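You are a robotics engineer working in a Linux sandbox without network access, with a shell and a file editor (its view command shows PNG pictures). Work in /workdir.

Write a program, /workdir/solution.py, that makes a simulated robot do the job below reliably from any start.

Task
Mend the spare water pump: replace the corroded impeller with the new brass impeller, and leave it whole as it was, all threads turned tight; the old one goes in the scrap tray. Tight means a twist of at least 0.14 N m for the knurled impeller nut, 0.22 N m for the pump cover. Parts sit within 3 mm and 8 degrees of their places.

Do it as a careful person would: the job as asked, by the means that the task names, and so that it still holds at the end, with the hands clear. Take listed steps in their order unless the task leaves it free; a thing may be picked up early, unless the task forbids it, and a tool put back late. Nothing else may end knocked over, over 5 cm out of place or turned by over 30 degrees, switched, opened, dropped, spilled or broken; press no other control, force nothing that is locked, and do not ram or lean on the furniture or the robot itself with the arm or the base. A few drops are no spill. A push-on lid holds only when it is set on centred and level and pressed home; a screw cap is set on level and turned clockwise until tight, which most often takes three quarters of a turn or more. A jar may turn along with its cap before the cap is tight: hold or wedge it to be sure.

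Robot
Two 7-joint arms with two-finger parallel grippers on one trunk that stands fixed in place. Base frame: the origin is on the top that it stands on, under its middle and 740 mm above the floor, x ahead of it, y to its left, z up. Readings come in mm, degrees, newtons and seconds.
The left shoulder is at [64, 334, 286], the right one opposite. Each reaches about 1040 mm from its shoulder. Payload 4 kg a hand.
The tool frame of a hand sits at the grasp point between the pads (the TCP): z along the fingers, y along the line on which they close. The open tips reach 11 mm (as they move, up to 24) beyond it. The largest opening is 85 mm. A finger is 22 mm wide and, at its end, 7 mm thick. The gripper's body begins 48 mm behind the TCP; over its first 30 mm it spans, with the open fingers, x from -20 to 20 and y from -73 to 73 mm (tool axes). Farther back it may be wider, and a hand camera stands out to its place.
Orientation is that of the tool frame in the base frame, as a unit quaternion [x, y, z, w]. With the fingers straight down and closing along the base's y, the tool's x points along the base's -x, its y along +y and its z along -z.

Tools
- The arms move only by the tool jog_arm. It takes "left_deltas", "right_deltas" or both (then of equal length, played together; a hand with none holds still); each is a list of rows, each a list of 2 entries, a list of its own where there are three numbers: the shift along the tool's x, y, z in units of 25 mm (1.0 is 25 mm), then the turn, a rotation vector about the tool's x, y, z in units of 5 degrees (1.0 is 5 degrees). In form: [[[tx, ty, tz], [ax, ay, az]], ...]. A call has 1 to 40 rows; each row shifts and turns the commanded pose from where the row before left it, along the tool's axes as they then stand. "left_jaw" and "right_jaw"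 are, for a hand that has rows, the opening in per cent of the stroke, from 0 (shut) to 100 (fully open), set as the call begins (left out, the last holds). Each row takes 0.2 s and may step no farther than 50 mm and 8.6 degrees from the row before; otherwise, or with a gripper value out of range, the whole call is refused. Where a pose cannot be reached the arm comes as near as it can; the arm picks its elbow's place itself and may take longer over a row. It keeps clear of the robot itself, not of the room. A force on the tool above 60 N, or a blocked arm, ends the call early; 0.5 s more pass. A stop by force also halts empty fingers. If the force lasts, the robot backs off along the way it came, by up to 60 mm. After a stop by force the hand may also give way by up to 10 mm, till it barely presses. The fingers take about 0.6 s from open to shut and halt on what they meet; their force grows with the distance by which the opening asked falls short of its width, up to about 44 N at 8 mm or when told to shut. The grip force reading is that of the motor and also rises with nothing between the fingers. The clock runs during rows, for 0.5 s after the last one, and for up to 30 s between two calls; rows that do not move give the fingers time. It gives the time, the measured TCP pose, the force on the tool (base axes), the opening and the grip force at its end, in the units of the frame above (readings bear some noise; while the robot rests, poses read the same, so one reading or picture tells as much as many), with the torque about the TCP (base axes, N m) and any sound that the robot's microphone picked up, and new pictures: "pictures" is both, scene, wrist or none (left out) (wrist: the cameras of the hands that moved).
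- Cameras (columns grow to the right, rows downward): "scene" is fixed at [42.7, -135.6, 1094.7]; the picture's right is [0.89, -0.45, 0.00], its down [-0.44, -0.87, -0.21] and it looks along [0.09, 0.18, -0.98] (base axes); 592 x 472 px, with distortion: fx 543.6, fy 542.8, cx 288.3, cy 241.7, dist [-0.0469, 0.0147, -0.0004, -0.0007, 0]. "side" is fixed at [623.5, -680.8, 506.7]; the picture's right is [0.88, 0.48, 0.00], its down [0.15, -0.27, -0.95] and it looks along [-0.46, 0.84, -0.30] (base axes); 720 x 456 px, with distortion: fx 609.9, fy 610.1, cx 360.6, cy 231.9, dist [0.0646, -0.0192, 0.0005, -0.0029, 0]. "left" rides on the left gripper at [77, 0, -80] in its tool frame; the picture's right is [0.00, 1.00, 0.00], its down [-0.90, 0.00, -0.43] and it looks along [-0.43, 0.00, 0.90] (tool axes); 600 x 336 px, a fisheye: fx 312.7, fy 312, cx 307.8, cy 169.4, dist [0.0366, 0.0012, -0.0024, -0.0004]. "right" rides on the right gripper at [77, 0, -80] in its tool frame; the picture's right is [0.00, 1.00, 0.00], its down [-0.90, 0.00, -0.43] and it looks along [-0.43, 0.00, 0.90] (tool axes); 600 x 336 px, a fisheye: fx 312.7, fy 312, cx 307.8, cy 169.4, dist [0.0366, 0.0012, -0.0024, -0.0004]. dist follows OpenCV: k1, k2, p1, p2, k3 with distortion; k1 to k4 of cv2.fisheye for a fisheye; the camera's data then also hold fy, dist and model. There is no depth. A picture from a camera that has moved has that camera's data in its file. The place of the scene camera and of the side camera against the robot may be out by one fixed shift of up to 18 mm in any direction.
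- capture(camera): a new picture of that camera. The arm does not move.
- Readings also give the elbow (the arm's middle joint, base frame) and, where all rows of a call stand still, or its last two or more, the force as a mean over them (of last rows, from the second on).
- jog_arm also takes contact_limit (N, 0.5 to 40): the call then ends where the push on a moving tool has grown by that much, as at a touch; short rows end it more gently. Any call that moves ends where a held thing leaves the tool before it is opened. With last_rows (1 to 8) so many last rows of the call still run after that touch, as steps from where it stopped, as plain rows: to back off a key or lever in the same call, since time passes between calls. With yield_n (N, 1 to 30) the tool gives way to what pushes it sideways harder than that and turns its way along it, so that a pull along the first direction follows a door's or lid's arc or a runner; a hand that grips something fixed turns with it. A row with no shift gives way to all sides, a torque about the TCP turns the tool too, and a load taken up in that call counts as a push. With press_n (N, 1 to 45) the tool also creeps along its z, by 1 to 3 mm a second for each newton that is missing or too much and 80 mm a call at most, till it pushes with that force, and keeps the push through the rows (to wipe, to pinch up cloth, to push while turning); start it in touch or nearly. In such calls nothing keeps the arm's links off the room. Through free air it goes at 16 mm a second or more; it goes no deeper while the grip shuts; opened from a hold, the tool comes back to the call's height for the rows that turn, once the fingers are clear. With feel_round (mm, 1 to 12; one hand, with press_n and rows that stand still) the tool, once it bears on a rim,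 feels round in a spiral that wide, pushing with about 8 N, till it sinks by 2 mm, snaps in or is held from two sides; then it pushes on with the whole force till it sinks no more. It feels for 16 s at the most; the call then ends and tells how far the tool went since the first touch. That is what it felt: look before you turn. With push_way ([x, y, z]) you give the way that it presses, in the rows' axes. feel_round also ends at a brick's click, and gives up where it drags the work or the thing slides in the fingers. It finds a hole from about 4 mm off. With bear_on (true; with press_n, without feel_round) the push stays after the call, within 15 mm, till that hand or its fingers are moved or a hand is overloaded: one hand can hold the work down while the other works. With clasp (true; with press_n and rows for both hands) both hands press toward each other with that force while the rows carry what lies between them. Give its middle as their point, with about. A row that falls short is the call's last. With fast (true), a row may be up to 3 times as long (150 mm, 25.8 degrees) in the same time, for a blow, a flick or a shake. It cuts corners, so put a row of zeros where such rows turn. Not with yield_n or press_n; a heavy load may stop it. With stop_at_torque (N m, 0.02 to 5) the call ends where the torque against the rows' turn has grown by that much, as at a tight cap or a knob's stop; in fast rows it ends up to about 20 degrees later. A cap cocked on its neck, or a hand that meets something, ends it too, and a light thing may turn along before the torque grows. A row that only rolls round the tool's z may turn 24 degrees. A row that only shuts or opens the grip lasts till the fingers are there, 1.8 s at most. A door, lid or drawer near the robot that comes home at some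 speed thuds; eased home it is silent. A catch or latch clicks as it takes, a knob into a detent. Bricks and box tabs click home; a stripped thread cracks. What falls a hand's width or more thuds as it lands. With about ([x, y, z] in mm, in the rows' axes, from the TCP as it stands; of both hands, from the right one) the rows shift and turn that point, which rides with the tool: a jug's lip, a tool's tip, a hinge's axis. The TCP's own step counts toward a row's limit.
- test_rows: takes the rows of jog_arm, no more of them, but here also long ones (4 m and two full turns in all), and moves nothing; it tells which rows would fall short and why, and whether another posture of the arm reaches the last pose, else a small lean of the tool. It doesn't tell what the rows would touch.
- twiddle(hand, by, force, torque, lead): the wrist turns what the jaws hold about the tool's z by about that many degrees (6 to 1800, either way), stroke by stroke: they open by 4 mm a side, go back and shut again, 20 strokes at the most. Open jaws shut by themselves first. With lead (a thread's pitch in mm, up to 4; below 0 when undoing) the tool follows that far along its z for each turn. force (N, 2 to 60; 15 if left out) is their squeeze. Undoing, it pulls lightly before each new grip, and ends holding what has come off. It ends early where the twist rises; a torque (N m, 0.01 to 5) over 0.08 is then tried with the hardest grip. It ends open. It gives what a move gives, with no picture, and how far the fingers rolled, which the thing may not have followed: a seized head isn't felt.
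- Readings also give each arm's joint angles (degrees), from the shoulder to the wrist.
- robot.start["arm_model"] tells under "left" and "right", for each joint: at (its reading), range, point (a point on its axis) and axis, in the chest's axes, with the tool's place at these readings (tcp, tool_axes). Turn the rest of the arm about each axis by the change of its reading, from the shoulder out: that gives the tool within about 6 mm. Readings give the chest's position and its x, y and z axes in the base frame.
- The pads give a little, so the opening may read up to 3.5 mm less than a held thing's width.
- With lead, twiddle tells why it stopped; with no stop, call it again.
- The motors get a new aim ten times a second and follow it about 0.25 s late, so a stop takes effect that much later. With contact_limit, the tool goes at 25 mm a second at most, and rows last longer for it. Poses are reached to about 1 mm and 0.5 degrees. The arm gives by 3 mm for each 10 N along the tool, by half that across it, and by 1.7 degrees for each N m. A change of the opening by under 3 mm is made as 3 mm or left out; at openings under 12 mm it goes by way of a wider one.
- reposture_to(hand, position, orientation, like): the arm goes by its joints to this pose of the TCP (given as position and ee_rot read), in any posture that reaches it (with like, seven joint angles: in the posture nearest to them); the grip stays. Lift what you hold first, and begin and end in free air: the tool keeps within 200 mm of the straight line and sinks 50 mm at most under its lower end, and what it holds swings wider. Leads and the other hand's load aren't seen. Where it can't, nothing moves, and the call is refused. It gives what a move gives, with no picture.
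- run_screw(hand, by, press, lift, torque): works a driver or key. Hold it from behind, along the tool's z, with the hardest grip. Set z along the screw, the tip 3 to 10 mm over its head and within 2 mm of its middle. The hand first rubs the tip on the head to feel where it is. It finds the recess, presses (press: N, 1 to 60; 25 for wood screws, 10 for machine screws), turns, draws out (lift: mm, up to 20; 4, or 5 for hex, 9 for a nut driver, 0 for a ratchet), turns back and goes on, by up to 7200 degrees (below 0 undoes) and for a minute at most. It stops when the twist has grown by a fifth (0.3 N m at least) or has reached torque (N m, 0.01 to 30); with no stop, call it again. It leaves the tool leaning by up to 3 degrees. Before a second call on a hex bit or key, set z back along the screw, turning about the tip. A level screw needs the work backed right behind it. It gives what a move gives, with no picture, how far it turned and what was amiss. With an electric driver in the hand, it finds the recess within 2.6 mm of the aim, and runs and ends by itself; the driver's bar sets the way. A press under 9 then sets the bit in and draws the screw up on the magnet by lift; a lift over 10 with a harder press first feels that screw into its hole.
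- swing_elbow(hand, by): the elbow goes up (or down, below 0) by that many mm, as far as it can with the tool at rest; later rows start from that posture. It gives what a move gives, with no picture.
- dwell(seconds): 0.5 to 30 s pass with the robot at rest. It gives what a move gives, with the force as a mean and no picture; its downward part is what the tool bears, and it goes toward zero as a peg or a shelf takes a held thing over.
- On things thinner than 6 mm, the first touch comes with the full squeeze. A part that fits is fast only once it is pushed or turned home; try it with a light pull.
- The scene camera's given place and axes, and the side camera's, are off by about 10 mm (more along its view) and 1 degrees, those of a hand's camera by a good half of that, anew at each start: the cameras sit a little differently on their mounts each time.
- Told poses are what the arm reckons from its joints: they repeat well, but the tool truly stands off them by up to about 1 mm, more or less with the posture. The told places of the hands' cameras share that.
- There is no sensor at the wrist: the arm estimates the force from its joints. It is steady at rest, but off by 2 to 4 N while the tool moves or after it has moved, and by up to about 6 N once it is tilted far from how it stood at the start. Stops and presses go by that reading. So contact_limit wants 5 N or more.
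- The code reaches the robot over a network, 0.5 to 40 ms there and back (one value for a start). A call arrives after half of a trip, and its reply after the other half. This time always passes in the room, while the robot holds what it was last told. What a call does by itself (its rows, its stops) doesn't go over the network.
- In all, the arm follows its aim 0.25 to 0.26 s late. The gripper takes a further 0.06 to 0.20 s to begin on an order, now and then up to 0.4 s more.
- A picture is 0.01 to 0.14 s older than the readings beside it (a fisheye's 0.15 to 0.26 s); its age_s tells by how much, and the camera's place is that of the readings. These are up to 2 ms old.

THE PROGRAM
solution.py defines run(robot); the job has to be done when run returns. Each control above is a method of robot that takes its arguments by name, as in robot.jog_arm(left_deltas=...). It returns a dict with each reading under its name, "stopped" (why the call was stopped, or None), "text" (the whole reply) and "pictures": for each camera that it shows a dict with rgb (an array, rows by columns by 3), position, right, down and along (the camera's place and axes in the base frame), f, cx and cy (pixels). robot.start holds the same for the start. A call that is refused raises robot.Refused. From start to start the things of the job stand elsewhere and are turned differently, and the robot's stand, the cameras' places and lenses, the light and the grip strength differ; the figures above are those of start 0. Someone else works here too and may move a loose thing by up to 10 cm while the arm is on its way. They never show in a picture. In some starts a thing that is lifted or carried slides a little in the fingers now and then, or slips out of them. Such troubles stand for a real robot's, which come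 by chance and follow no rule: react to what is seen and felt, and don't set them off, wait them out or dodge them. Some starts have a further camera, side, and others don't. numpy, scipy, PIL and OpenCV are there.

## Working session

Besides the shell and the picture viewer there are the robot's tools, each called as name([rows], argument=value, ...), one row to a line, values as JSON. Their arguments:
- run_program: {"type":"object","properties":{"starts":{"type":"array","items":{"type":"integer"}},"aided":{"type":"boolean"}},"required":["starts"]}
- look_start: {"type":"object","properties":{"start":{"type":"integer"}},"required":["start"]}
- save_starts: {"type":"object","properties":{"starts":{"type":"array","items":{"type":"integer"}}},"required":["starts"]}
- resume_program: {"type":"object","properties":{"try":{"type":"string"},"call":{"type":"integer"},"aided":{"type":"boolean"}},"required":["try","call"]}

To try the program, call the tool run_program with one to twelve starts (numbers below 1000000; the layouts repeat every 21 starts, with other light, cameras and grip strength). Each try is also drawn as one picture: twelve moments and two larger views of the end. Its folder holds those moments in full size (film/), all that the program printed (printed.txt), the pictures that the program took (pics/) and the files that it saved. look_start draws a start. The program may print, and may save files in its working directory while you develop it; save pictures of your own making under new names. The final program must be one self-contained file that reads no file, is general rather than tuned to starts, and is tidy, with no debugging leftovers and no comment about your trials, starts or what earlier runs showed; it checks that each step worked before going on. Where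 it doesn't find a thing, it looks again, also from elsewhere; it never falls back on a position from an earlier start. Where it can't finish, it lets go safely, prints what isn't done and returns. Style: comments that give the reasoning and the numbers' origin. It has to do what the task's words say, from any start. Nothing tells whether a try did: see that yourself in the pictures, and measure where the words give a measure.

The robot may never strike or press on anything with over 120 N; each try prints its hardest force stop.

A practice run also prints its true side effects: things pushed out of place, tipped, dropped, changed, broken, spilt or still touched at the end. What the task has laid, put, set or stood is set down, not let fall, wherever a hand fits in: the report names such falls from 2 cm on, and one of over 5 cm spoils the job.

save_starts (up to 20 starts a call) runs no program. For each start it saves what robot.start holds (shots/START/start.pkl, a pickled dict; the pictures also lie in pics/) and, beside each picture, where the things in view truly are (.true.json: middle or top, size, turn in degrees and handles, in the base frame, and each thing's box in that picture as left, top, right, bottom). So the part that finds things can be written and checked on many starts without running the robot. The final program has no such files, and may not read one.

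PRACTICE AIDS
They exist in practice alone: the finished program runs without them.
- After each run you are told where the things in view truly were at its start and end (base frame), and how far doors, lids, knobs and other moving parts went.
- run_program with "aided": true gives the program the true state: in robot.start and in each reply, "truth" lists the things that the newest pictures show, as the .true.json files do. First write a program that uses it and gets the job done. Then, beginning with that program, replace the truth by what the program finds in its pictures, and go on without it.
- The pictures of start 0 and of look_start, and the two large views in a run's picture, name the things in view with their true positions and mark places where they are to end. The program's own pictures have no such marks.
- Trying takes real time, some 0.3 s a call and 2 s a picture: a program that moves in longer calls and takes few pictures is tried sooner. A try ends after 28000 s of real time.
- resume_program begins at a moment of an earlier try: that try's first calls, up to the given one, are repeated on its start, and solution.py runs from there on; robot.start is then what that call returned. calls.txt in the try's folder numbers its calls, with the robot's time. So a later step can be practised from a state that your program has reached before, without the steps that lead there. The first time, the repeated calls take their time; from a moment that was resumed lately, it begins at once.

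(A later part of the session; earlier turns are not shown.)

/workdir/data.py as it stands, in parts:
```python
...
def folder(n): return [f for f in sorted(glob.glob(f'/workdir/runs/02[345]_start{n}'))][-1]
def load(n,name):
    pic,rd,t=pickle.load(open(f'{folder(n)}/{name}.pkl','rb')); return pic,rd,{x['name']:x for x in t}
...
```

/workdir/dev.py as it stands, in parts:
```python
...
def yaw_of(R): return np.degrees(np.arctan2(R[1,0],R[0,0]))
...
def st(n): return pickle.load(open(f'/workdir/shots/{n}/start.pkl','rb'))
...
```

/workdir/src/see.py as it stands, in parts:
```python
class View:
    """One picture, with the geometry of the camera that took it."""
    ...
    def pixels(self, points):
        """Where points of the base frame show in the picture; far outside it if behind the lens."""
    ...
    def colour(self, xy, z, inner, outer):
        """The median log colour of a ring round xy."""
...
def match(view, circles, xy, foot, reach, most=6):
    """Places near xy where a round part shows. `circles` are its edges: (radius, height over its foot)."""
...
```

```bash
cd /workdir && cat t2.py && cat t3.py && cat src/look.py && cat data.py && cat mont.py
```

```text
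from data import *
from scipy import ndimage
from scipy.optimize import least_squares
from scipy.spatial.transform import Rotation
exec(open('src/see.py').read())
COV=[(8.5,58),(20,57),(47.5,20)]; IMP=[(26,2),(5.7,24)]
def view(n,k,x=np.zeros(6)):
    pic,rd,T=load(n,k); R=Rot.from_quat(rd['left_ee_rot']).as_matrix(); v=View(pic,R@x[:3]); v.axes=R@Rot.from_rotvec(np.radians(x[3:])).as_matrix()@R.T@v.axes; return v,R,T
E=[];I=[];sc=[]
for n in range(21):
    obs=[]
    for k in ('pump400','pump320','pump250a','pump250b'):
        v,R,T=view(n,k); C=np.array(T['pump cover']['centre'][:2]); s,p=match(v,COV[:1],C,140,20)[0]; sc.append(s)
        obs.append((v,R,v.pixels(np.array([*p,198.5]))))
    def res(x):
        out=[]
        for v,R,uv in obs:
            p0,a0=v.place,v.axes; v.place=p0+R@x[2:5]; v.axes=R@Rot.from_rotvec(np.radians(x[5:])).as_matrix()@R.T@a0
            out+=list((v.pixels(np.array([*x[:2],198.5]))-uv)/0.5); v.place,v.axes=p0,a0
        return np.r_[out,x[2:5]/5,x[5:]/0.5]
    r=least_squares(res,np.r_[p,np.zeros(6)]); x=r.x
    line=f"{n} axis {x[:2]-C} cal {x[2:]} rms {np.sqrt(np.mean(r.fun[:8]**2))*0.5:.2f}"
    for k in ('imp330','imp220','imp110'):
        if not glob.glob(folder(n)+'/'+k+'.pkl'): continue
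        v,R,T=view(n,k,x[2:]); t=np.array(T['new brass impeller']['centre'][:2]); s,p=match(v,IMP,t,0,20)[0]; line+=f" {np.round(p-t,1)}"
    v,R,T=view(n,'pump250a',x[2:]); line+=f" cov {match(v,COV,C,140,20)[0][0]:.2f}"
    print(line.replace('  ',' '))
print(min(sc))
from data import *
from scipy import ndimage
exec(open('src/see.py').read())
def bare(v,xy,count=160,cell=2.5):
    col,seen=v.plan(xy,0,count,cell); col=cv2.GaussianBlur(col,(0,0),1.2)
    warm=col[...,0]-col[...,2]; tint=col[...,1]-(col[...,0]+col[...,2])/2
    s=np.arange(-count,count+1)*cell; X,Y=np.meshgrid(s,s)
    m=seen&(warm>0.28)&(np.hypot(X,Y)<260)
    if m.sum()<300: return seen&False
    w,t=np.median(warm[m]),np.median(tint[m])
    lum=col.mean(-1); g=np.hypot(cv2.Sobel(lum,-1,1,0),cv2.Sobel(lum,-1,0,1))/8
    steep=np.hypot(X+xy[0]-v.place[0],Y+xy[1]-v.place[1])<1.2*v.place[2]
    return seen&steep&(np.abs(warm-w)<0.17)&(np.abs(tint-t)<0.05)&(g<0.07)
ims=[]
for n in (0,7,8,11,13,17,2,3,4,9,16,20):
    C=np.array(load(n,'pump320')[2]['pump cover']['centre'][:2]); F=0
    for k in ('hover','pump400','pump320','pump250a','pump250b','tray330','imp330'): F=F+bare(View(load(n,k)[0]),C).astype(int)
    free=ndimage.binary_opening(F>0,iterations=3); d=ndimage.distance_transform_edt(np.pad(free,1))[1:-1,1:-1]*2.5
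    im=np.dstack([free*90+np.minimum(F,4)*25,(d>50)*120+(d>67)*70+(d>85)*60,free*60]); ims.append(im[::-1])
sheet(ims,4,labels=(0,7,8,11,13,17,2,3,4,9,16,20))
def run(robot):
    a = Arm(robot); T = {}
    def snap(name, cam='left'):
        r = robot.capture(camera=cam); pic = r['pictures'][cam]
        for t in r['truth']: T[t['name']] = t
        pickle.dump((pic, {k: v for k, v in a.read.items() if k != 'pictures'}, r['truth']), open(name + '.pkl', 'wb'))
    for t in robot.start['truth']: T[t['name']] = t
    j1 = a.read['right_joint angles'][0]
    a.pose_right([j1, 0, j1 - 8, 88, 0, 92]); a.pose_right([-20, 0, -20, 88, 0, 92])
    snap('scene1', 'scene')
    a.move([250, -50, 400], -90); snap('hover')
    a.pose_right([-73, 20, -108, 80, 0, 45]); snap('scene2', 'scene')
    C = np.array([*T['pump cover']['centre'][:2], 0]); home = round(a.straight_yaw(C) / 15) * 15
    ok = [y for y in range(home - 180, home + 181, 15) if a.reaches((C + [0, 0, 330], y, 0), (C + [0, 0, 163], y, 0))]

    y = min([y for y in ok if y + 45 in ok and y - 45 in ok and y + 15 in ok and y - 15 in ok], key=lambda y: abs(y - home - 20))
    a.move(C + [0, 0, 400], y); snap('pump400')
    a.move(C + [0, 0, 320]); snap('pump320'); a.move(C + [0, 0, 250], y - 45); snap('pump250a'); a.move(C + [0, 0, 250], y + 45); snap('pump250b')
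    a.move(C + [0, 0, 330], y)
    K = np.array([*T['scrap tray']['centre'][:2], 0]); a.move(K + [0, 0, 330], 0); snap('tray330'); a.move(K + [0, 0, 220]); snap('tray220'); a.move(K + [0, 0, 330])
    for i in range(3):
        K = np.array([*T['new brass impeller']['centre'][:2], 0])
        a.move(K + [0, 0, 330], 0); snap('imp330')
        if np.linalg.norm(K[:2] - T['new brass impeller']['centre'][:2]) < 3: break
        print('MOVED', K, T['new brass impeller']['centre'])
    a.move(K + [0, 0, 220]); snap('imp220')
    print('upright', [y for y in range(-180, 121, 30) if a.reaches((K + [0, 0, 220], y, 0), (K + [0, 0, 35], y, 0))])
    if a.reaches((K + [0, 0, 110], 0, 0)) and np.linalg.norm(K - C) > 135:
        a.move(K + [0, 0, 110]); snap('imp110')

import sys,glob; sys.path.insert(0,'/workdir')
from dev import *
def folder(n): return [f for f in sorted(glob.glob(f'/workdir/runs/02[345]_start{n}'))][-1]
def load(n,name):
    pic,rd,t=pickle.load(open(f'{folder(n)}/{name}.pkl','rb')); return pic,rd,{x['name']:x for x in t}
def sheet(ims,cols,path='/workdir/v/m.png',labels=None):
    ims=[np.ascontiguousarray((np.dstack([i]*3) if i.ndim==2 else i)[:,:,::-1]).astype('u1') for i in ims]
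    for k,i in enumerate(ims): cv2.putText(i,str(labels[k] if labels else k),(3,14),0,0.5,(0,255,0),1)
    while len(ims)%cols: ims.append(ims[0]*0)
    cv2.imwrite(path,np.vstack([np.hstack(ims[i:i+cols]) for i in range(0,len(ims),cols)]))
import sys,cv2,numpy as np
# mont.py cols scale files...  -> v/m.png
import os
if os.path.exists("/workdir/v/m.png"): os.remove("/workdir/v/m.png")
cols=int(sys.argv[1]); sc=float(sys.argv[2]); ims=[]
for f in sys.argv[3:]:
    crop=None
    if '@' in f: f,c=f.split('@'); crop=list(map(int,c.split(',')))
    i=cv2.imread(f)
    if crop: i=i[crop[1]:crop[3],crop[0]:crop[2]]
    i=cv2.resize(i,None,fx=sc,fy=sc,interpolation=cv2.INTER_CUBIC if sc>=1 else cv2.INTER_AREA)
    cv2.putText(i,'/'.join(f.split('/')[-2:])[:-4][-28:],(3,14),0,0.5,(0,255,0),1); ims.append(i)
h=max(i.shape[0] for i in ims); w=max(i.shape[1] for i in ims)
ims=[cv2.copyMakeBorder(i,0,h-i.shape[0],0,w-i.shape[1],0) for i in ims]
while len(ims)%cols: ims.append(ims[0]*0)
cv2.imwrite("/workdir/v/m.png",np.vstack([np.hstack(ims[i:i+cols]) for i in range(0,len(ims),cols)]))
```

```bash
cd /workdir && python3 mont.py 2 1.0 start0/pics/000_scene.png start0/pics/000_side.png shots/3/pics/000_scene.png start0/pics/000_left.png; ls runs/010_start0 runs/010_start0/pics runs/011_start0 runs/011_start0/pics runs/012_start0 runs/013_start0 runs/014_start0 runs/015_start0 runs/017_start0; cat dev.py
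```

```text
runs/010_start0:
calls.txt
d0.pkl
d0.png
d1.pkl
d1.png
d4.pkl
d4.png
d5.pkl
d5.png
d6.pkl
d6.png
e0.pkl
e0.png
e1.pkl
e1.png
e2.pkl
e2.png
e3.pkl
e3.png
film
film.png
h2.pkl
h2.png
h3.pkl
h3.png
pics
printed.txt
s0.pkl
s0.png
s1.pkl
s1.png
solution.py

runs/010_start0/pics:
000_left.json
000_left.png
000_right.json
000_right.png
000_scene.json
000_scene.png
000_side.json
000_side.png
046_left.json
046_left.png
050_left.json
050_left.png
052_left.json
052_left.png
054_left.json
054_left.png
057_left.json
057_left.png
060_left.json
060_left.png
061_side.json
061_side.png
070_left.json
070_left.png
071_side.json
071_side.png
074_left.json
074_left.png
077_left.json
077_left.png
079_left.json
079_left.png
081_left.json
081_left.png

runs/011_start0:
calls.txt
e0.pkl
e0.png
e1.pkl
e1.png
e2.pkl
e2.png
e3.pkl
e3.png
e4.pkl
e4.png
f0.pkl
f0.png
film
film.png
g0.pkl
g0.png
g1.pkl
g1.png
g2.pkl
g2.png
g3.pkl
g3.png
h3.pkl
h3.png
h4.pkl
h4.png
i0.pkl
i0.png
i1.pkl
i1.png
n0.pkl
n0.png
n1.pkl
n1.png
n10.pkl
n10.png
n11.pkl
n11.png
n12.pkl
n12.png
n2.pkl
n2.png
n3.pkl
n3.png
n4.pkl
n4.png
n5.pkl
n5.png
n6.pkl
n6.png
n7.pkl
n7.png
n8.pkl
n8.png
n9.pkl
n9.png
pics
printed.txt
solution.py

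runs/011_start0/pics:
082_left.json
082_left.png
088_left.json
088_left.png
098_left.json
098_left.png
107_left.json
107_left.png
117_left.json
117_left.png
126_left.json
126_left.png
135_left.json
135_left.png
145_left.json
145_left.png
154_left.json
154_left.png
163_left.json
163_left.png
172_left.json
172_left.png
181_left.json
181_left.png
190_left.json
190_left.png
199_left.json
199_left.png
203_left.json
203_left.png
211_left.json
211_left.png
214_left.json
214_left.png
216_left.json
216_left.png
218_left.json
218_left.png
223_left.json
223_left.png
226_left.json
226_left.png
233_left.json
233_left.png
237_left.json
237_left.png
239_left.json
239_left.png
241_left.json
241_left.png
244_left.json
244_left.png
248_left.json
248_left.png
250_left.json
250_left.png

runs/012_start0:
a0.pkl
a0.png
a1.pkl
a1.png
a2.pkl
a2.png
a3.pkl
a3.png
calls.txt
film
film.png
pics
printed.txt
solution.py

runs/013_start0:
a0.pkl
a0.png
a1.pkl
a1.png
a2.pkl
a2.png
a3.pkl
a3.png
a4.pkl
a4.png
calls.txt
film
film.png
pics
printed.txt
solution.py

runs/014_start0:
a0.pkl
a0.png
a1.pkl
a1.png
a2.pkl
a2.png
a3.pkl
a3.png
a4.pkl
a4.png
calls.txt
film
film.png
pics
printed.txt
solution.py

runs/015_start0:
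a0.pkl
a0.png
a1.pkl
a1.png
a2.pkl
a2.png
a3.pkl
a3.png
a4.pkl
a4.png
b.pkl
b.png
calls.txt
film
film.png
pics
printed.txt
solution.py

runs/017_start0:
a0.pkl
a0.png
a1.pkl
a1.png
a2.pkl
a2.png
a3.pkl
a3.png
a4.pkl
a4.png
a5.pkl
a5.png
calls.txt
film
film.png
pics
printed.txt
solution.py
import numpy as np, cv2, pickle, json
from scipy.spatial.transform import Rotation as Rot
np.set_printoptions(precision=2, suppress=True, linewidth=160)
def down(yaw):
    """tool z down, tool x (camera side) toward azimuth yaw"""
    c,s=np.cos(np.radians(yaw)),np.sin(np.radians(yaw))
    return np.array([[c,s,0],[s,-c,0],[0,0,-1.]])
def yaw_of(R): return np.degrees(np.arctan2(R[1,0],R[0,0]))
class D:
    def __init__(s,robot):
        s.r=robot; s.last=robot.start; s.n=0; s.shots=[]; s.cmd={}
    def pose(s,h='left'):
        return np.array(s.last[h+'_position'],float), Rot.from_quat(s.last[h+'_ee_rot']).as_matrix()
    def show(s,tag,h='left',full=False):
        L=s.last; p,R=s.pose(h)
        print(f"[{tag}] t={L['time_s']} p={p} yaw={yaw_of(R):.1f} tilt={np.degrees(np.arccos(min(1,-R[2,2]))):.2f} F={L[h+'_ft_force']} T={L[h+'_ft_torque']} w={L[h+'_width']} g={L[h+'_finger_force']} q7={L[h+'_joint angles'][6]} stop={(L['stopped'] or '')[:90]}")
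        std=('time_s','left_','right_','chest','left joints allow','right joints allow','hardest press','stops so far')
        for ln in L['text'].split('\n'):
            if (full or not ln.startswith(std)) and not ln.startswith('stopped'): print('     >',ln[:400])
    def call(s,name,tag=None,h='left',**k):
        s.last=getattr(s.r,name)(**k); s.show(tag or name,h)
        if name not in('jog_arm','dwell') or s.last['stopped'] or 'press_n' in k or 'yield_n' in k: s.cmd.pop(h,None)
        return s.last
    def rows(s,p0,R0,p1,R1,step=40,turn=8):
        rv=Rot.from_matrix(R0.T@R1).as_rotvec()
        n=int(max(1,np.ceil(np.linalg.norm(p1-p0)/step),np.ceil(np.degrees(np.linalg.norm(rv))/turn)))
        out=[];R=R0
        for i in range(n):
            out.append([list(map(float,R.T@(p1-p0)/n/25)),list(map(float,np.degrees(rv)/n/5))])
            R=R@Rot.from_rotvec(rv/n).as_matrix()
        return out
    def yaw(s,h='left'):
        q=s.last[h+'_joint angles']; p,R=s.pose(h)
        est=np.degrees(np.arctan2(p[1]-330,p[0]-60))-q[6]
        return est+(yaw_of(R)-est+180)%360-180
    def go(s,p,yaw=None,h='left',jaw=None,step=40,turn=8,tag='go',R=None,**k):
        p0,R0=s.cmd.get(h) or s.pose(h); p=np.array(p,float)
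        y0=s.yaw(h); y0+=(yaw_of(R0)-y0+180)%360-180
        if R is not None: rows=s.rows(p0,R0,p,R,step,turn); R1=R
        else:
            if yaw is None: yaw=y0
            R1=down(yaw); E=Rot.from_matrix(down(y0).T@R0).as_rotvec()
            if np.linalg.norm(p-p0)>5: turn=min(turn,8)
            n=int(max(1,np.ceil(np.linalg.norm(p-p0)/step),np.ceil((abs(yaw-y0)+np.degrees(np.linalg.norm(E)))/turn))); rows=[]; Ra=R0
            if turn>8 and np.linalg.norm(E)>1e-6:
                rows.append([[0,0,0],list(map(float,np.degrees(-E)/5))]); Ra=down(y0); E=E*0
            for i in range(1,n+1):
                Rb=down(y0+(yaw-y0)*i/n)@Rot.from_rotvec(E*(1-i/n)).as_matrix()
                rows.append([list(map(float,np.round(Ra.T@(p-p0)/n/25,6))),list(map(float,np.round(np.degrees(Rot.from_matrix(Ra.T@Rb).as_rotvec())/5,6)))]); Ra=Rb
        s.cmd[h]=(p,R1)
        while rows:
            a={h+'_deltas':rows[:40]}; rows=rows[40:]
            if jaw is not None: a[h+'_jaw']=jaw/0.85
            s.call('jog_arm',tag,h,**a,**k)
            if 'out of reach' in s.last['text']: raise RuntimeError('reach')
            if s.last['stopped']:
                if "row's line" in s.last['stopped'] and np.linalg.norm(p-p0)>0.1:
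                    u=(p-p0)/np.linalg.norm(p-p0); s.cmd[h]=(p0+u*((s.pose(h)[0]-p0)@u),R1)
                break
        return s.last
    def jaw(s,w,h='left',n=1,**k):
        return s.call('jog_arm',f'jaw{w}',h,**{h+'_deltas':[[[0,0,0],[0,0,0]]]*n,h+'_jaw':w/0.85},**k)
    def snap(s,name,cam='left'):
        r=s.r.capture(camera=cam); pic=r['pictures'][cam]
        cv2.imwrite(name+'.png',pic['rgb'][:,:,::-1])
        pickle.dump((pic,{k:v for k,v in s.last.items() if k!='pictures'},r.get('truth')),open(name+'.pkl','wb'))
        return r

def tr(r):
    for t in r.get('truth') or []:
        if t['name'][:4] not in ('leaf','yoke','feed','smal','grin','scra','frid'): print('    T',t['name'],t.get('centre'),t.get('size'),'yaw',t.get('yaw'),'tilt',t.get('tilt'),t.get('foot_top_z'))

class Cam:
    def __init__(s,pic):
        s.p=np.array(pic['position'],float); R=np.column_stack([pic['right'],pic['down'],pic['along']])
        u,_,v=np.linalg.svd(R); s.R=u@v
        s.f=np.array([pic['f'],pic.get('fy',pic['f'])]); s.c=np.array([pic['cx'],pic['cy']]); s.d=np.array(pic.get('dist',[0]*5),float); s.fish=pic.get('model')=='fisheye'
        s.rgb=pic.get('rgb')
    def proj(s,P):
        q=(np.asarray(P,float)-s.p)@s.R; d=s.d
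        if s.fish:
            r=np.hypot(q[...,0],q[...,1])+1e-9; t=np.arctan2(r,q[...,2]); t2=t*t
            xy=q[...,:2]*(t*(1+t2*(d[0]+t2*(d[1]+t2*(d[2]+t2*d[3]))))/r)[...,None]
        else:
            x,y=q[...,0]/q[...,2],q[...,1]/q[...,2]; r2=x*x+y*y; k=1+r2*(d[0]+r2*(d[1]+r2*d[4]))
            xy=np.stack([x*k+2*d[2]*x*y+d[3]*(r2+2*x*x),y*k+d[2]*(r2+2*y*y)+2*d[3]*x*y],-1)
        return xy*s.f+s.c
    def ray(s,uv):
        uv=np.asarray(uv,float); K=np.array([[s.f[0],0,s.c[0]],[0,s.f[1],s.c[1]],[0,0,1]])
        pts=uv.reshape(-1,1,2)
        n=(cv2.fisheye.undistortPoints(pts,K,s.d[:4]) if s.fish else cv2.undistortPoints(pts,K,s.d)).reshape(-1,2)
        v=np.c_[n,np.ones(len(n))]@s.R.T; v/=np.linalg.norm(v,axis=1,keepdims=True)
        return v.reshape(uv.shape[:-1]+(3,))
    def at(s,uv,z):
        v=s.ray(uv); return s.p+v*((z-s.p[2])/v[...,2])[...,None]
    def ortho(s,c,z,half,res):
        g=np.arange(-half,half+1e-6,res); X,Y=np.meshgrid(c[0]+g,c[1]-g)
        uv=s.proj(np.stack([X,Y,np.full_like(X,z)],-1)).astype('f4')
        return cv2.remap(s.rgb,uv[...,0],uv[...,1],cv2.INTER_CUBIC)
def st(n): return pickle.load(open(f'/workdir/shots/{n}/start.pkl','rb'))
def fk(m,q):
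    R=np.eye(3); t=np.zeros(3); pts=[]
    for a,p,ax,qi in zip(m['at'],m['point'],m['axis'],q):
        p=np.array(p); pts.append(R@p+t)
        Ri=Rot.from_rotvec(np.radians(qi-a)*np.array(ax)/np.linalg.norm(ax)).as_matrix()
        t=t+R@(p-Ri@p); R=R@Ri
    return np.array(pts+[R@np.array(m['tcp'])+t])+[0,0,285.8], R@np.array(m['tool_axes']).T
def park(d,q=(0,0,-8,88,0,45)):
    q=list(q)+[d.last['right_joint angles'][6]]
    P,R=fk(d.r.start['arm_model']['right'],q)
    d.call('reposture_to','park','right',hand='right',position=list(map(float,P[-1])),orientation=list(map(float,Rot.from_matrix(R).as_quat())),like=q)
    print(d.last['right_joint angles'])
def can(d,ways):
    p0,R0=d.cmd.get('left') or d.pose(); rows=[]
    for p,y in ways:
        p=np.array(p,float); R=down(y) if np.isscalar(y) else y
        rows+=d.rows(p0,R0,p,R,1000,170); p0,R0=p,R
    return d.r.test_rows(left_deltas=rows)['text']
def chk(d,p,tol=2.5):
    assert np.linalg.norm(d.pose()[0]-np.array(p))<tol,('short',d.pose()[0],p)
def setdown(d,xy,zc,zhi,yaw,w):
    p=d.pose()[0]; d.go([p[0],p[1],zhi]); d.go([*xy,zhi],yaw); d.go([*xy,zc+10]); chk(d,[*xy,zc+10])
    d.go([*xy,zc-8],step=1.5,contact_limit=6); assert d.last['stopped']
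    d.jaw(w); d.go([*xy,zc+60])
```

View /workdir/v/m.png

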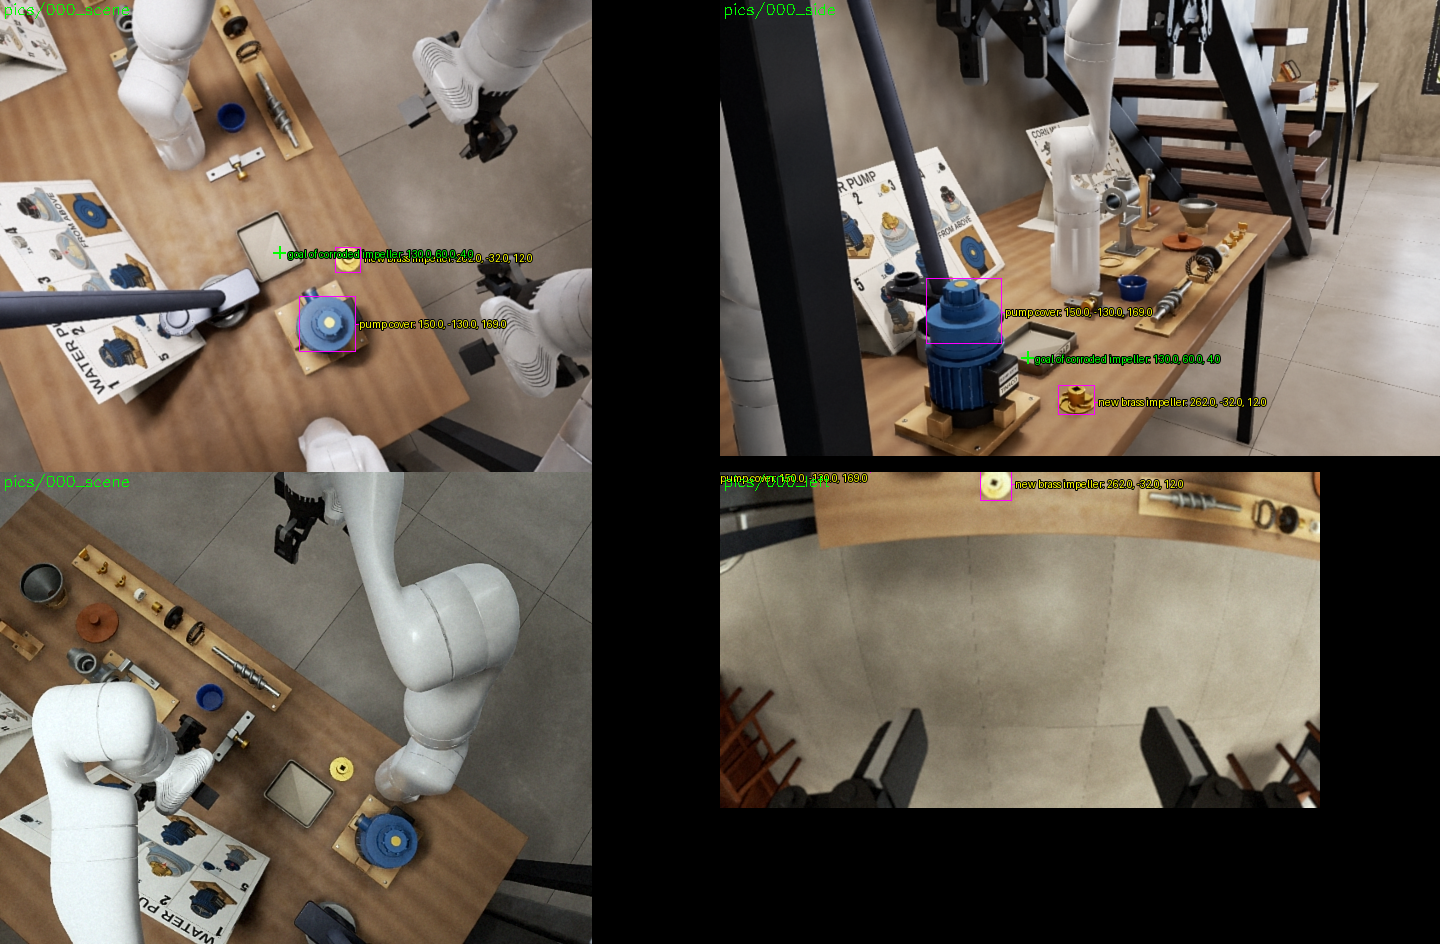

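```bash
cd /workdir && python3 mont.py 4 0.8 runs/010_start0/{d0,d1,d4,d5,d6,e0,e1,e2}.png runs/011_start0/{e0,e1,e2,e3,e4,f0,g0,g1,g2,g3,i0,i1}.png runs/017_start0/a{0,2,3,5}.png; python3 - <<'E'
import pickle,glob
from dev import *
for f in ['010_start0/'+k for k in 'd0 d1 d4 d5 d6 e0 e1 e2'.split()]+['011_start0/'+k for k in 'e0 e1 e2 e3 e4 f0 g0 g1 g2 g3 i0 i1'.split()]+['017_start0/a%d'%k for k in (0,2,3,5)]:
    pic,rd,t=pickle.load(open('runs/'+f+'.pkl','rb'))
    print(f,rd['left_position'],round(yaw_of(Rot.from_quat(rd['left_ee_rot']).as_matrix())),rd['left_width'],[x['name'][:12] for x in t or []])
E
```

```text
010_start0/d0 [149.3, -130.2, 230.4] 0 75.2 ['new brass im', 'diffuser rin', 'knurled impe', 'pump cover', 'scrap tray', 'scrap tray', 'yoke']
010_start0/d1 [149.2, -130.2, 199.9] 0 55.0 ['new brass im', 'diffuser rin', 'knurled impe', 'pump cover', 'scrap tray', 'scrap tray', 'yoke', 'leaflet']
010_start0/d4 [149.5, -130.6, 175.3] 0 55.0 ['new brass im', 'diffuser rin', 'knurled impe', 'pump cover', 'scrap tray', 'scrap tray', 'yoke', 'leaflet']
010_start0/d5 [149.2, -130.8, 175.6] 0 41.9 ['new brass im', 'diffuser rin', 'knurled impe', 'pump cover', 'scrap tray', 'scrap tray', 'yoke', 'leaflet']
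010_start0/d6 [149.5, -130.3, 225.3] 0 41.9 ['new brass im', 'diffuser rin', 'pump cover', 'corroded imp', 'scrap tray', 'scrap tray', 'yoke']
010_start0/e0 [150.5, -129.3, 229.7] 0 54.7 ['new brass im', 'diffuser rin', 'knurled impe', 'pump cover', 'corroded imp', 'scrap tray', 'scrap tray', 'yoke']
010_start0/e1 [150.2, -130.3, 190.3] 0 54.7 ['new brass im', 'diffuser rin', 'knurled impe', 'pump cover', 'corroded imp', 'scrap tray', 'scrap tray', 'yoke', 'leaflet']
010_start0/e2 [90.6, -130.1, 200.8] 0 54.7 ['new brass im', 'diffuser rin', 'knurled impe', 'pump cover', 'corroded imp', 'scrap tray', 'scrap tray', 'leaflet', 'yoke']
011_start0/e0 [149.5, -129.8, 219.7] 0 40.3 ['new brass im', 'diffuser rin', 'knurled impe', 'pump cover', 'corroded imp', 'scrap tray', 'scrap tray', 'yoke']
011_start0/e1 [149.7, -129.4, 189.6] 0 40.3 ['new brass im', 'diffuser rin', 'knurled impe', 'pump cover', 'corroded imp', 'scrap tray', 'scrap tray', 'yoke', 'leaflet']
011_start0/e2 [89.2, -129.5, 200.0] 0 40.3 ['new brass im', 'diffuser rin', 'knurled impe', 'pump cover', 'corroded imp', 'scrap tray', 'scrap tray', 'leaflet', 'yoke']
011_start0/e3 [149.2, -129.6, 163.4] 0 24.0 ['new brass im', 'diffuser rin', 'knurled impe', 'pump cover', 'corroded imp', 'scrap tray', 'scrap tray', 'yoke', 'leaflet']
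011_start0/e4 [149.3, -129.4, 215.5] 0 24.0 ['new brass im', 'diffuser rin', 'knurled impe', 'pump cover', 'corroded imp', 'scrap tray', 'scrap tray', 'yoke', 'leaflet']
011_start0/f0 [150.3, -129.7, 219.7] 0 20.5 ['new brass im', 'diffuser rin', 'knurled impe', 'pump cover', 'corroded imp', 'scrap tray', 'scrap tray', 'yoke']
011_start0/g0 [150.0, -129.4, 219.8] 0 84.8 ['new brass im', 'diffuser rin', 'knurled impe', 'pump cover', 'corroded imp', 'scrap tray', 'scrap tray', 'yoke']
011_start0/g1 [149.8, -129.5, 181.1] 0 84.8 ['new brass im', 'diffuser rin', 'knurled impe', 'pump cover', 'corroded imp', 'scrap tray', 'scrap tray', 'yoke', 'leaflet']
011_start0/g2 [94.9, -129.9, 185.5] 0 84.8 ['new brass im', 'diffuser rin', 'knurled impe', 'pump cover', 'corroded imp', 'scrap tray', 'scrap tray', 'leaflet', 'yoke']
011_start0/g3 [150.0, -129.9, 185.5] -45 84.8 ['new brass im', 'diffuser rin', 'knurled impe', 'pump cover', 'corroded imp', 'scrap tray', 'scrap tray', 'yoke', 'leaflet']
011_start0/i0 [262.2, -31.7, 99.8] 0 84.8 ['new brass im', 'diffuser rin', 'knurled impe', 'pump cover', 'corroded imp', 'scrap tray', 'scrap tray', 'yoke', 'feed auger', 'small enamel']
011_start0/i1 [261.7, -31.5, 55.0] 0 84.8 ['new brass im', 'diffuser rin', 'knurled impe', 'pump cover', 'corroded imp', 'scrap tray', 'scrap tray', 'yoke', 'feed auger', 'small enamel']
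017_start0/a0 [150.0, -130.4, 260.1] 0 32.3 ['new brass im', 'diffuser rin', 'knurled impe', 'pump cover', 'corroded imp', 'scrap tray', 'scrap tray']
017_start0/a2 [150.3, -129.2, 240.2] 0 41.9 ['new brass im', 'diffuser rin', 'knurled impe', 'pump cover', 'corroded imp', 'scrap tray', 'scrap tray', 'yoke']
017_start0/a3 [150.0, -130.1, 260.5] 0 57.6 ['new brass im', 'diffuser rin', 'knurled impe', 'pump cover', 'corroded imp', 'scrap tray', 'scrap tray']
017_start0/a5 [150.4, -129.4, 259.0] 90 56.0 ['new brass im', 'diffuser rin', 'knurled impe', 'pump cover', 'corroded imp', 'scrap tray', 'scrap tray']
```

View /workdir/v/m.png

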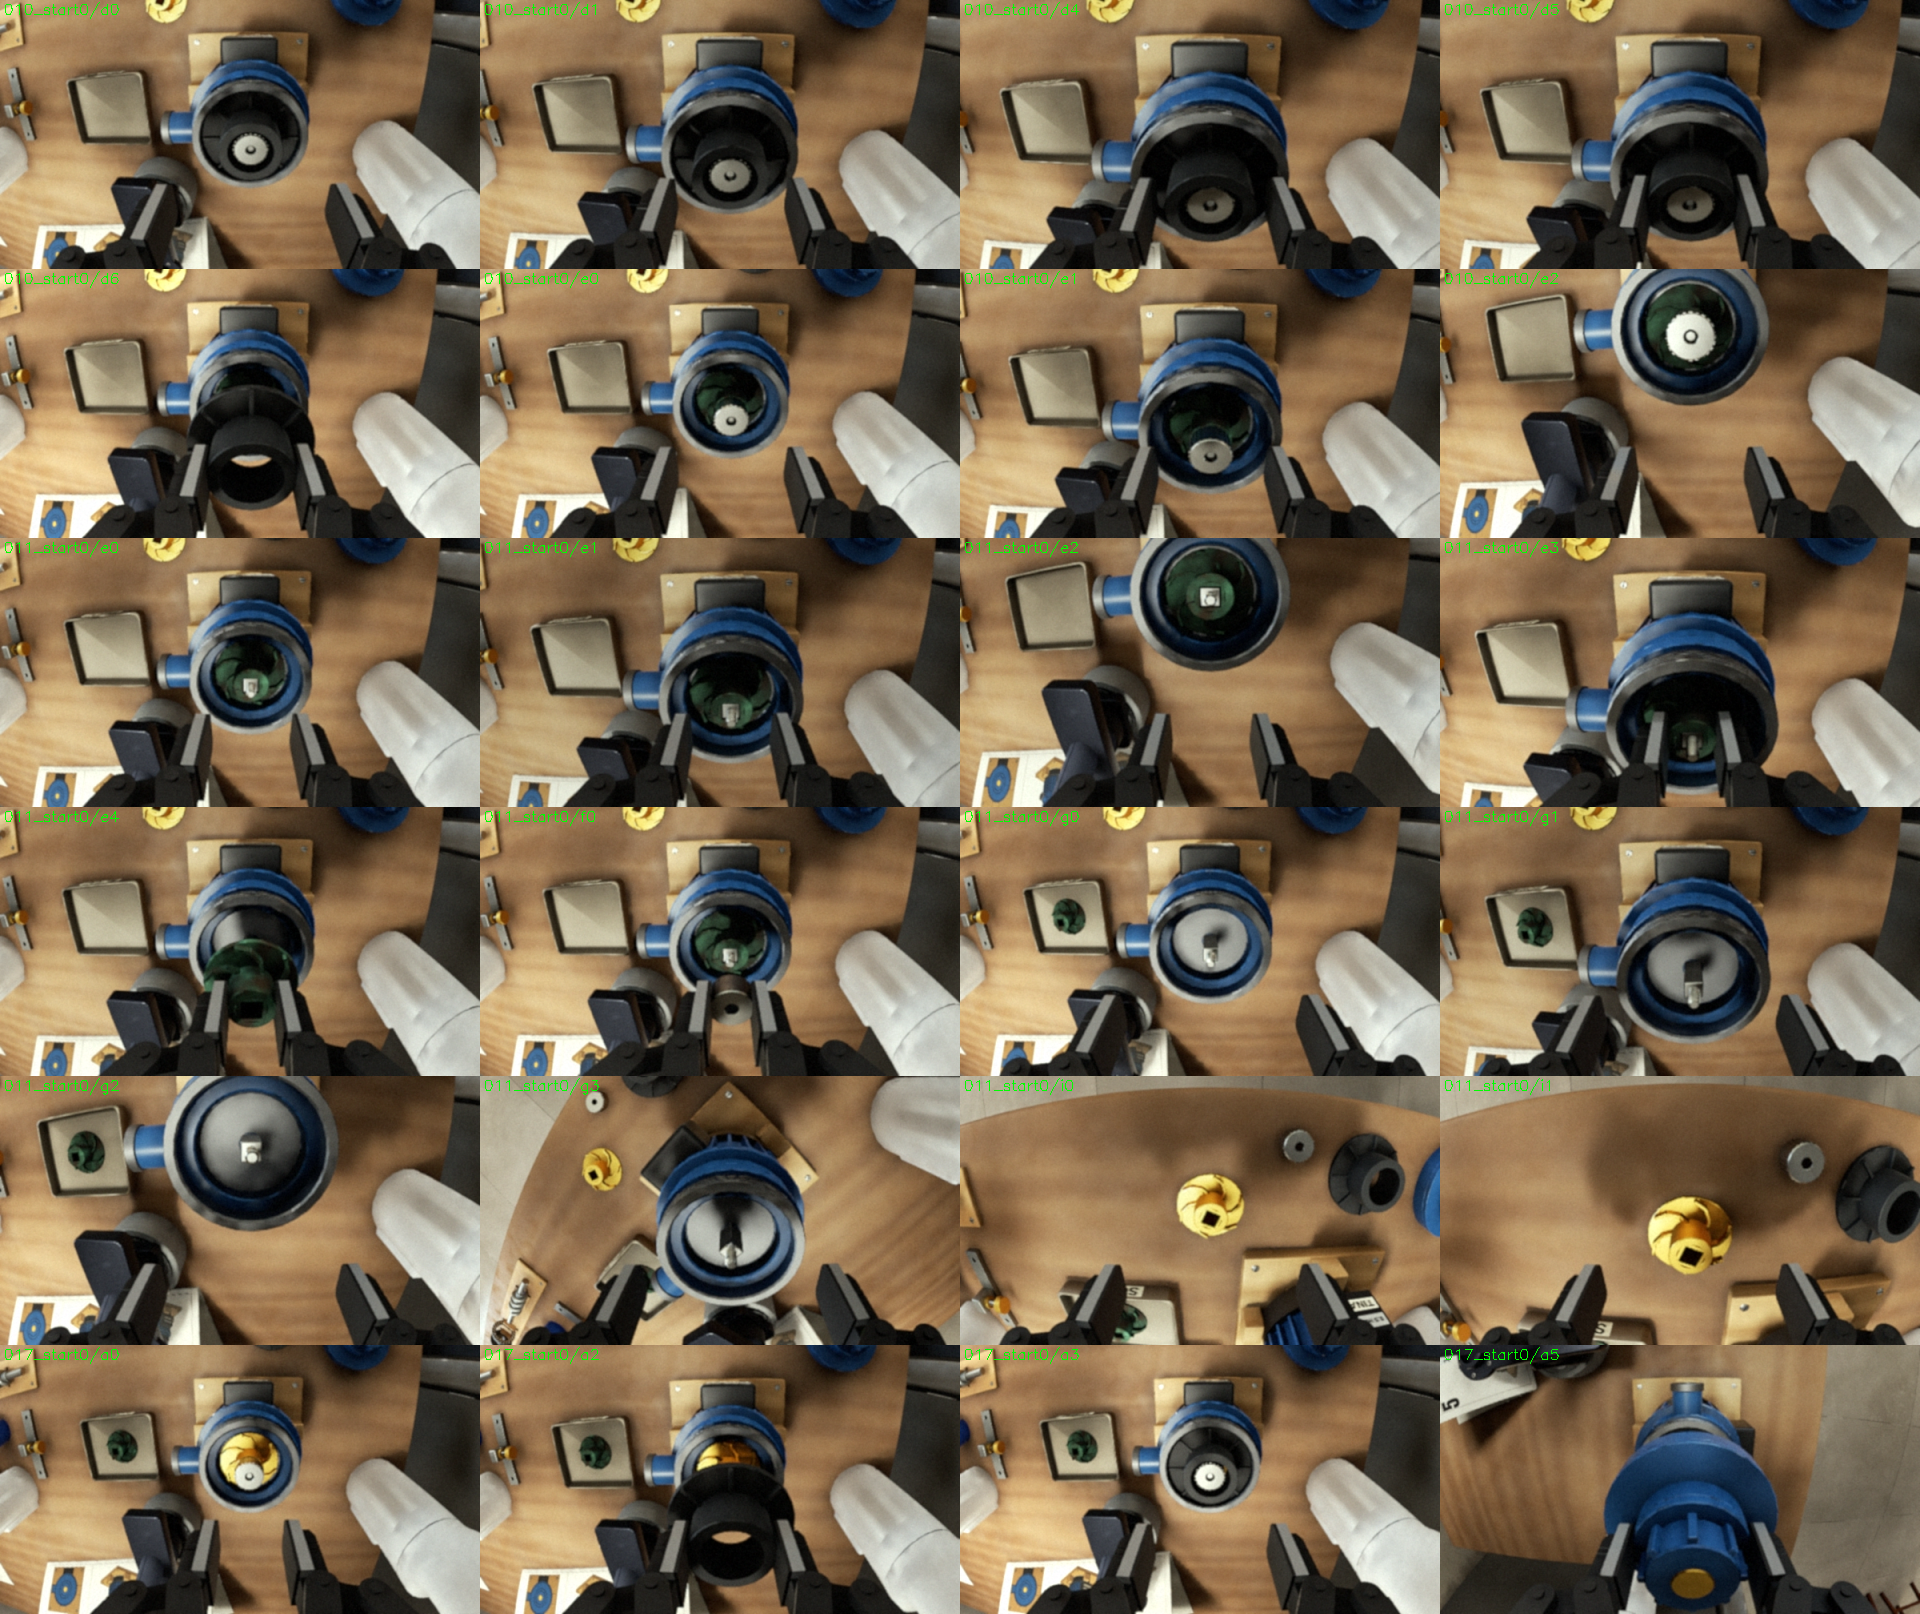

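```bash
cd /workdir
for r in 011 016 018 019; do echo "== $r"; sed -n '/^def run/,$p' runs/${r}_start0/solution.py | head -40; done; grep -h "sank and" runs/02[12]_start0/printed.txt | head -3 | cut -c1-420; tail -12 runs/016_start0/printed.txt | cut -c1-200
```

```text
== 011
def run(robot):
    d=D(robot); C=np.array([150,-130,0.]); z=177.
    for i in range(16):
        d.go(C+[0,0,z],-90,jaw=36,turn=20)
        d.jaw(0)
        d.go(C+[0,0,z+0.3],0,turn=15)
        d.go(C+[0,0,z+0.6],90,turn=15); z+=0.6
        tr(d.snap(f'n{i}'))
        d.go(C+[0,0,z+5],step=1,contact_limit=8)
        if not d.last['stopped']: break
        d.go(C+[0,0,z])
        d.jaw(36)
    d.go(C+[0,0,z+30],step=5,contact_limit=10); d.go(C+[0,0,220],0); tr(d.snap('f0'))
    setdown(d,[310,-90],25,220,0,40); tr(d.snap('h3'))
    d.go([310,-90,220]); d.go(C+[0,0,220],0); tr(d.snap('e0'))
    d.go(C+[0,0,190],0); d.snap('e1'); d.go(C+[-60,0,200],0); d.snap('e2');
    d.go(C+[0,0,190],0,jaw=36);d.go(C+[0,0,163],0,step=3,contact_limit=8); d.jaw(0); d.snap('e3')
    d.go(C+[0,0,180],step=2,contact_limit=15); d.go(C+[0,0,215],step=10,contact_limit=15); tr(d.snap('e4'))
    setdown(d,[130,60],38,215,0,36); tr(d.snap('h4'))
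    d.go([130,60,220]); d.go(C+[0,0,220],0,jaw=85); tr(d.snap('g0'))
    d.go(C+[0,0,180],0); d.snap('g1'); d.go(C+[-55,0,185],0); d.snap('g2'); d.go(C+[0,0,185],0);d.go(C+[0,0,185],-45); d.snap('g3')
    d.go(C+[0,0,220]); d.go([262,-32,220],0); d.go([262,-32,100],0); d.snap('i0'); d.go([262,-32,55],0); d.snap('i1')
== 016
def run(robot):
    d=D(robot); C=np.array([150,-130,0.])
    z=181.5
    d.jaw(30); d.go(C+[0,0,z],90,turn=20)
    for i in range(8):
        z-=0.5
        d.jaw(0); d.go(C+[0,0,z],-90,turn=22.5)
        d.jaw(30); d.go(C+[0,0,z],90,turn=22.5)
    nut(d)
    z=177.3
    for i in range(4):
        d.jaw(0)
        for y in range(80,-91,-10):
            d.go(C+[0,0,z],y,turn=10,tag='m')
            if abs(d.last['left_ft_torque'][2])>0.35: break
        else:
            nut(d); d.jaw(30); d.go(C+[0,0,z],90,turn=22.5); continue
        break
    nut(d)
    for k in range(25):
        y-=2
        d.go(C+[0,0,z],y,turn=10,tag='t')
        if k%5==4: nut(d)
== 018
def run(robot):
    d=D(robot); C=np.array([150,-130,0.])
    z=192.5
    for i in range(6):
        for y in range(60,-91,-30):
            z=max(188.5,z-0.2)
            d.go(C+[0,0,z],y,turn=15,tag='m')
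            if abs(d.last['left_ft_torque'][2])>0.35: break
        else:
            T(d,'cover'); d.jaw(68); d.go(C+[0,0,z],90,turn=22.5); d.jaw(0); continue
        break
    T(d,'cover','b0')
    for k in range(12):
        y-=3
        d.go(C+[0,0,z],y,turn=10,tag='t')
        if k%3==2: T(d,'cover','b1')
== 019
def run(robot):
    d=D(robot); C=np.array([150,-130,0.])
    d.jaw(68); d.go(C+[0,0,206],20); d.jaw(0); y=20
    for k in range(14):
        y-=3
        d.go(C+[0,0,206],y,turn=10,tag='t')
    T(d,'cover')
    d.jaw(68)
    d.call('twiddle',hand='left',by=60,force=60,torque=3.0,lead=2.0); print(d.last['text'][:0]); T(d,'cover')
[feel] t=369.5 p=[ 150.  -129.1  182.1] yaw=89.4 tilt=0.57 F=[-0.6, 1.8, 1.6] T=[-0.19, -0.19, 0.3] w=20.5 g=43.9 q7=-132.4 stop=stopped in row 2 (left hand): it sank and bears again, or is held from two sides; the comm
[feel] t=377.2 p=[ 149.8 -128.5  182.4] yaw=89.4 tilt=0.16 F=[0.7, 1.6, 1.3] T=[-0.39, -0.08, 0.05] w=20.5 g=43.4 q7=-132.6 stop=stopped in row 2 (left hand): it sank and bears again, or is held from two sides; the comm
[feel] t=384.3 p=[ 149.8 -128.3  182.4] yaw=89.4 tilt=0.11 F=[-0.1, 0.3, 1.0] T=[-0.4, -0.03, 0.05] w=20.5 g=43.7 q7=-132.8 stop=stopped in row 2 (left hand): it sank and bears again, or is held from two sides; the comm
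[t] t=534.5 p=[ 149.9 -131.2  175.8] yaw=-81.7 tilt=0.16 F=[-4.0, -2.2, 2.7] T=[-0.07, 0.22, 0.1] w=22.1 g=43.9 q7=14.1 stop=
[t] t=535.2 p=[ 149.9 -131.3  175.9] yaw=-84.0 tilt=0.41 F=[-4.1, -2.1, 2.2] T=[-0.19, 0.12, 0.12] w=21.8 g=44.0 q7=16.2 stop=
[t] t=535.9 p=[ 149.8 -131.2  175.9] yaw=-86.2 tilt=0.16 F=[-2.8, -0.1, 3.5] T=[-0.43, 0.26, 0.0] w=21.8 g=43.6 q7=17.9 stop=
[t] t=536.6 p=[ 149.8 -131.   175.9] yaw=-88.2 tilt=0.16 F=[-3.1, -1.1, 3.0] T=[-0.25, 0.21, 0.08] w=21.8 g=43.8 q7=19.5 stop=
[t] t=537.4 p=[ 149.8 -131.1  176. ] yaw=-90.0 tilt=0.00 F=[-1.1, -0.2, 4.3] T=[-0.31, 0.39, 0.06] w=21.1 g=43.6 q7=21.1 stop=
    T [150.0, -130.0, 159.0] -32.0 [152.0, 166.0]
[t] t=538.1 p=[ 149.7 -131.1  176. ] yaw=-92.3 tilt=0.16 F=[-1.8, -0.2, 4.8] T=[-0.21, 0.04, 0.03] w=21.1 g=44.3 q7=23.2 stop=
[t] t=538.9 p=[ 149.7 -131.   176. ] yaw=-94.1 tilt=0.00 F=[-2.1, 1.8, 4.1] T=[-0.52, 0.14, -0.07] w=20.8 g=44.1 q7=24.6 stop=
[t] t=539.6 p=[ 149.6 -131.   176.1] yaw=-96.2 tilt=0.16 F=[-3.0, 0.7, 3.2] T=[-0.44, 0.17, 0.15] w=20.8 g=43.9 q7=26.4 stop=
[t] t=540.3 p=[ 149.6 -131.1  176.1] yaw=-97.8 tilt=0.16 F=[-1.9, -0.7, 5.1] T=[-0.16, 0.25, 0.29] w=20.5 g=43.9 q7=27.8 stop=
[t] t=541.0 p=[ 149.6 -131.   176.1] yaw=-99.7 tilt=0.16 F=[-3.1, 1.2, 3.3] T=[-0.33, 0.39, 0.41] w=20.5 g=44.1 q7=29.4 stop=
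    T [150.0, -130.0, 159.0] -32.0 [152.0, 166.0]
```

```bash
cd /workdir && cat > t4.py <<'E'
from data import *
from scipy import ndimage
exec(open('src/see.py').read())
def stats(rows,name):
    a=np.array(rows); print(name,'min',a.min(0),'p10',np.percentile(a,10,axis=0),'med',np.median(a,0),'max',a.max(0))
def feat(c): return [c[0]-c[2], c[1]-(c[0]+c[2])/2, c.mean()]
R={}
for n in range(21):
    s=st(n); 
    for k in ('scene','pump400','pump320','pump250a','pump250b','imp330','imp220','imp110'):
        if k=='scene': v=View(s['pictures']['scene']); T=load(n,'pump320')[2]; T.update(load(n,'imp330')[2])
        else:
            if not glob.glob(folder(n)+'/'+k+'.pkl'): continue
            pic,rd,T=load(n,k); v=View(pic)
        if k[0] in 'sp':
            f=match(v,[(8.5,58),(20,57),(47.5,20)],np.array(T['pump cover']['centre'][:2]),140,35)[0]
            R.setdefault('cover '+k[:5],[]).append([f[0]]+feat(v.colour(f[1],160,30,44))+feat(v.colour(f[1],198,11,18))[:1])
        if k[0] in 'si' and not (k=='scene' and n==15):
            f=match(v,[(26,2),(5.7,24)],np.array(T['new brass impeller']['centre'][:2]),0,35)[0]
            R.setdefault('imp '+k,[]).append([f[0]]+feat(v.colour(f[1],5,15,24))+[v.colour(f[1],24,7.5,10).mean()-v.colour(f[1],24,0,3).mean()])
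for k in R: stats(R[k],k)
# parts in start 0
for f in ['011_start0/i0','011_start0/i1','011_start0/g3','011_start0/g0','010_start0/d0','010_start0/e0','011_start0/e0','011_start0/e2']:
    pic,rd,t=pickle.load(open('runs/'+f+'.pkl','rb')); v=View(pic); T={x['name']:x for x in t}
    for name,edges,ring in (('diffuser ring',[(21,30),(15,30),(35,2)],(5,24,33)),('knurled impeller nut',[(11,14),(3,14)],(14,5,9)),('corroded impeller',[(5.7,24),(26,2)],(5,15,24))):
        x=T[name]; c=np.array(x['centre']); foot=c[2]-x['size'][2]/2
        uv=v.pixels(c)
        if not(10<uv[0]<590 and 10<uv[1]<326): continue
        m=match(v,edges,c[:2],foot,15)
        if m: print(f,name[:8],round(foot),'%.2f'%m[0][0],m[0][1]-c[:2],np.array(feat(v.colour(m[0][1],foot+ring[0],*ring[1:]))))
E
python3 t4.py
```

```text
cover scene min [ 0.61 -0.88 -0.    4.49 -0.9 ] p10 [ 0.7  -0.8   0.    4.65 -0.81] med [ 0.77 -0.6   0.02  4.89 -0.59] max [ 0.82 -0.18  0.06  5.32 -0.13]
imp scene min [0.87 0.1  0.02 5.11 1.59] p10 [0.9  0.16 0.06 5.23 1.83] med [0.93 0.51 0.18 5.38 2.19] max [0.95 0.85 0.31 5.55 2.88]
cover pump4 min [ 0.37 -0.78 -0.02  4.7  -0.81] p10 [ 0.48 -0.75 -0.01  4.79 -0.73] med [ 0.6  -0.19  0.01  5.21 -0.1 ] max [ 0.79 -0.11  0.11  5.37 -0.05]
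cover pump3 min [ 0.38 -0.84 -0.02  4.7  -0.88] p10 [ 0.45 -0.82 -0.01  4.72 -0.85] med [ 0.61 -0.19  0.01  5.16 -0.08] max [ 0.79 -0.12  0.1   5.39 -0.04]
cover pump2 min [ 0.38 -1.02 -0.01  4.41 -1.06] p10 [ 0.44 -0.91  0.02  4.61 -1.01] med [ 0.63 -0.67  0.05  4.82 -0.64] max [ 0.77 -0.39  0.14  5.08 -0.35]
imp imp330 min [0.85 0.01 0.01 5.11 1.39] p10 [0.87 0.05 0.02 5.3  1.5 ] med [0.91 0.25 0.12 5.46 1.81] max [0.93 0.88 0.31 5.58 2.6 ]
imp imp220 min [0.76 0.02 0.01 5.21 1.59] p10 [0.81 0.07 0.03 5.26 1.7 ] med [0.86 0.32 0.14 5.45 1.86] max [0.9  0.85 0.31 5.58 2.57]
imp imp110 min [0.58 0.32 0.11 4.88 1.86] p10 [0.62 0.35 0.13 4.91 2.04] med [0.72 0.54 0.18 5.32 2.3 ] max [0.8  1.11 0.33 5.47 2.51]
011_start0/i0 diffuser 0 0.76 [-2.21 -3.82] [0.05 0.05 3.78]
011_start0/i0 knurled  0 0.87 [-2.62 -1.84] [0.12 0.05 4.58]
011_start0/i0 corroded 4 0.45 [-7.57 -2.28] [0.2  0.24 3.76]
011_start0/i1 diffuser 0 0.63 [-2.2  -3.02] [0.06 0.06 3.83]
011_start0/i1 knurled  0 0.89 [-2.3  -1.46] [0.11 0.05 4.6 ]
011_start0/g3 knurled  0 0.96 [-4.74  1.99] [0.11 0.05 5.32]
011_start0/g3 corroded 4 0.23 [1.49 4.21] [0.13 0.1  3.61]
011_start0/g0 corroded 4 0.90 [-4.63 -1.59] [0.04 0.26 4.12]
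010_start0/d0 diffuser 140 0.75 [-3.2  -2.37] [0.05 0.04 3.41]
010_start0/d0 knurled  152 0.75 [-3.22 -2.64] [0.08 0.04 5.23]Traceback (most recent call last):
  File "/workdir/t4.py", line 26, in <module>
    x=T[name]; c=np.array(x['centre']); foot=c[2]-x['size'][2]/2
      ~^^^^^^
KeyError: 'corroded impeller'
```

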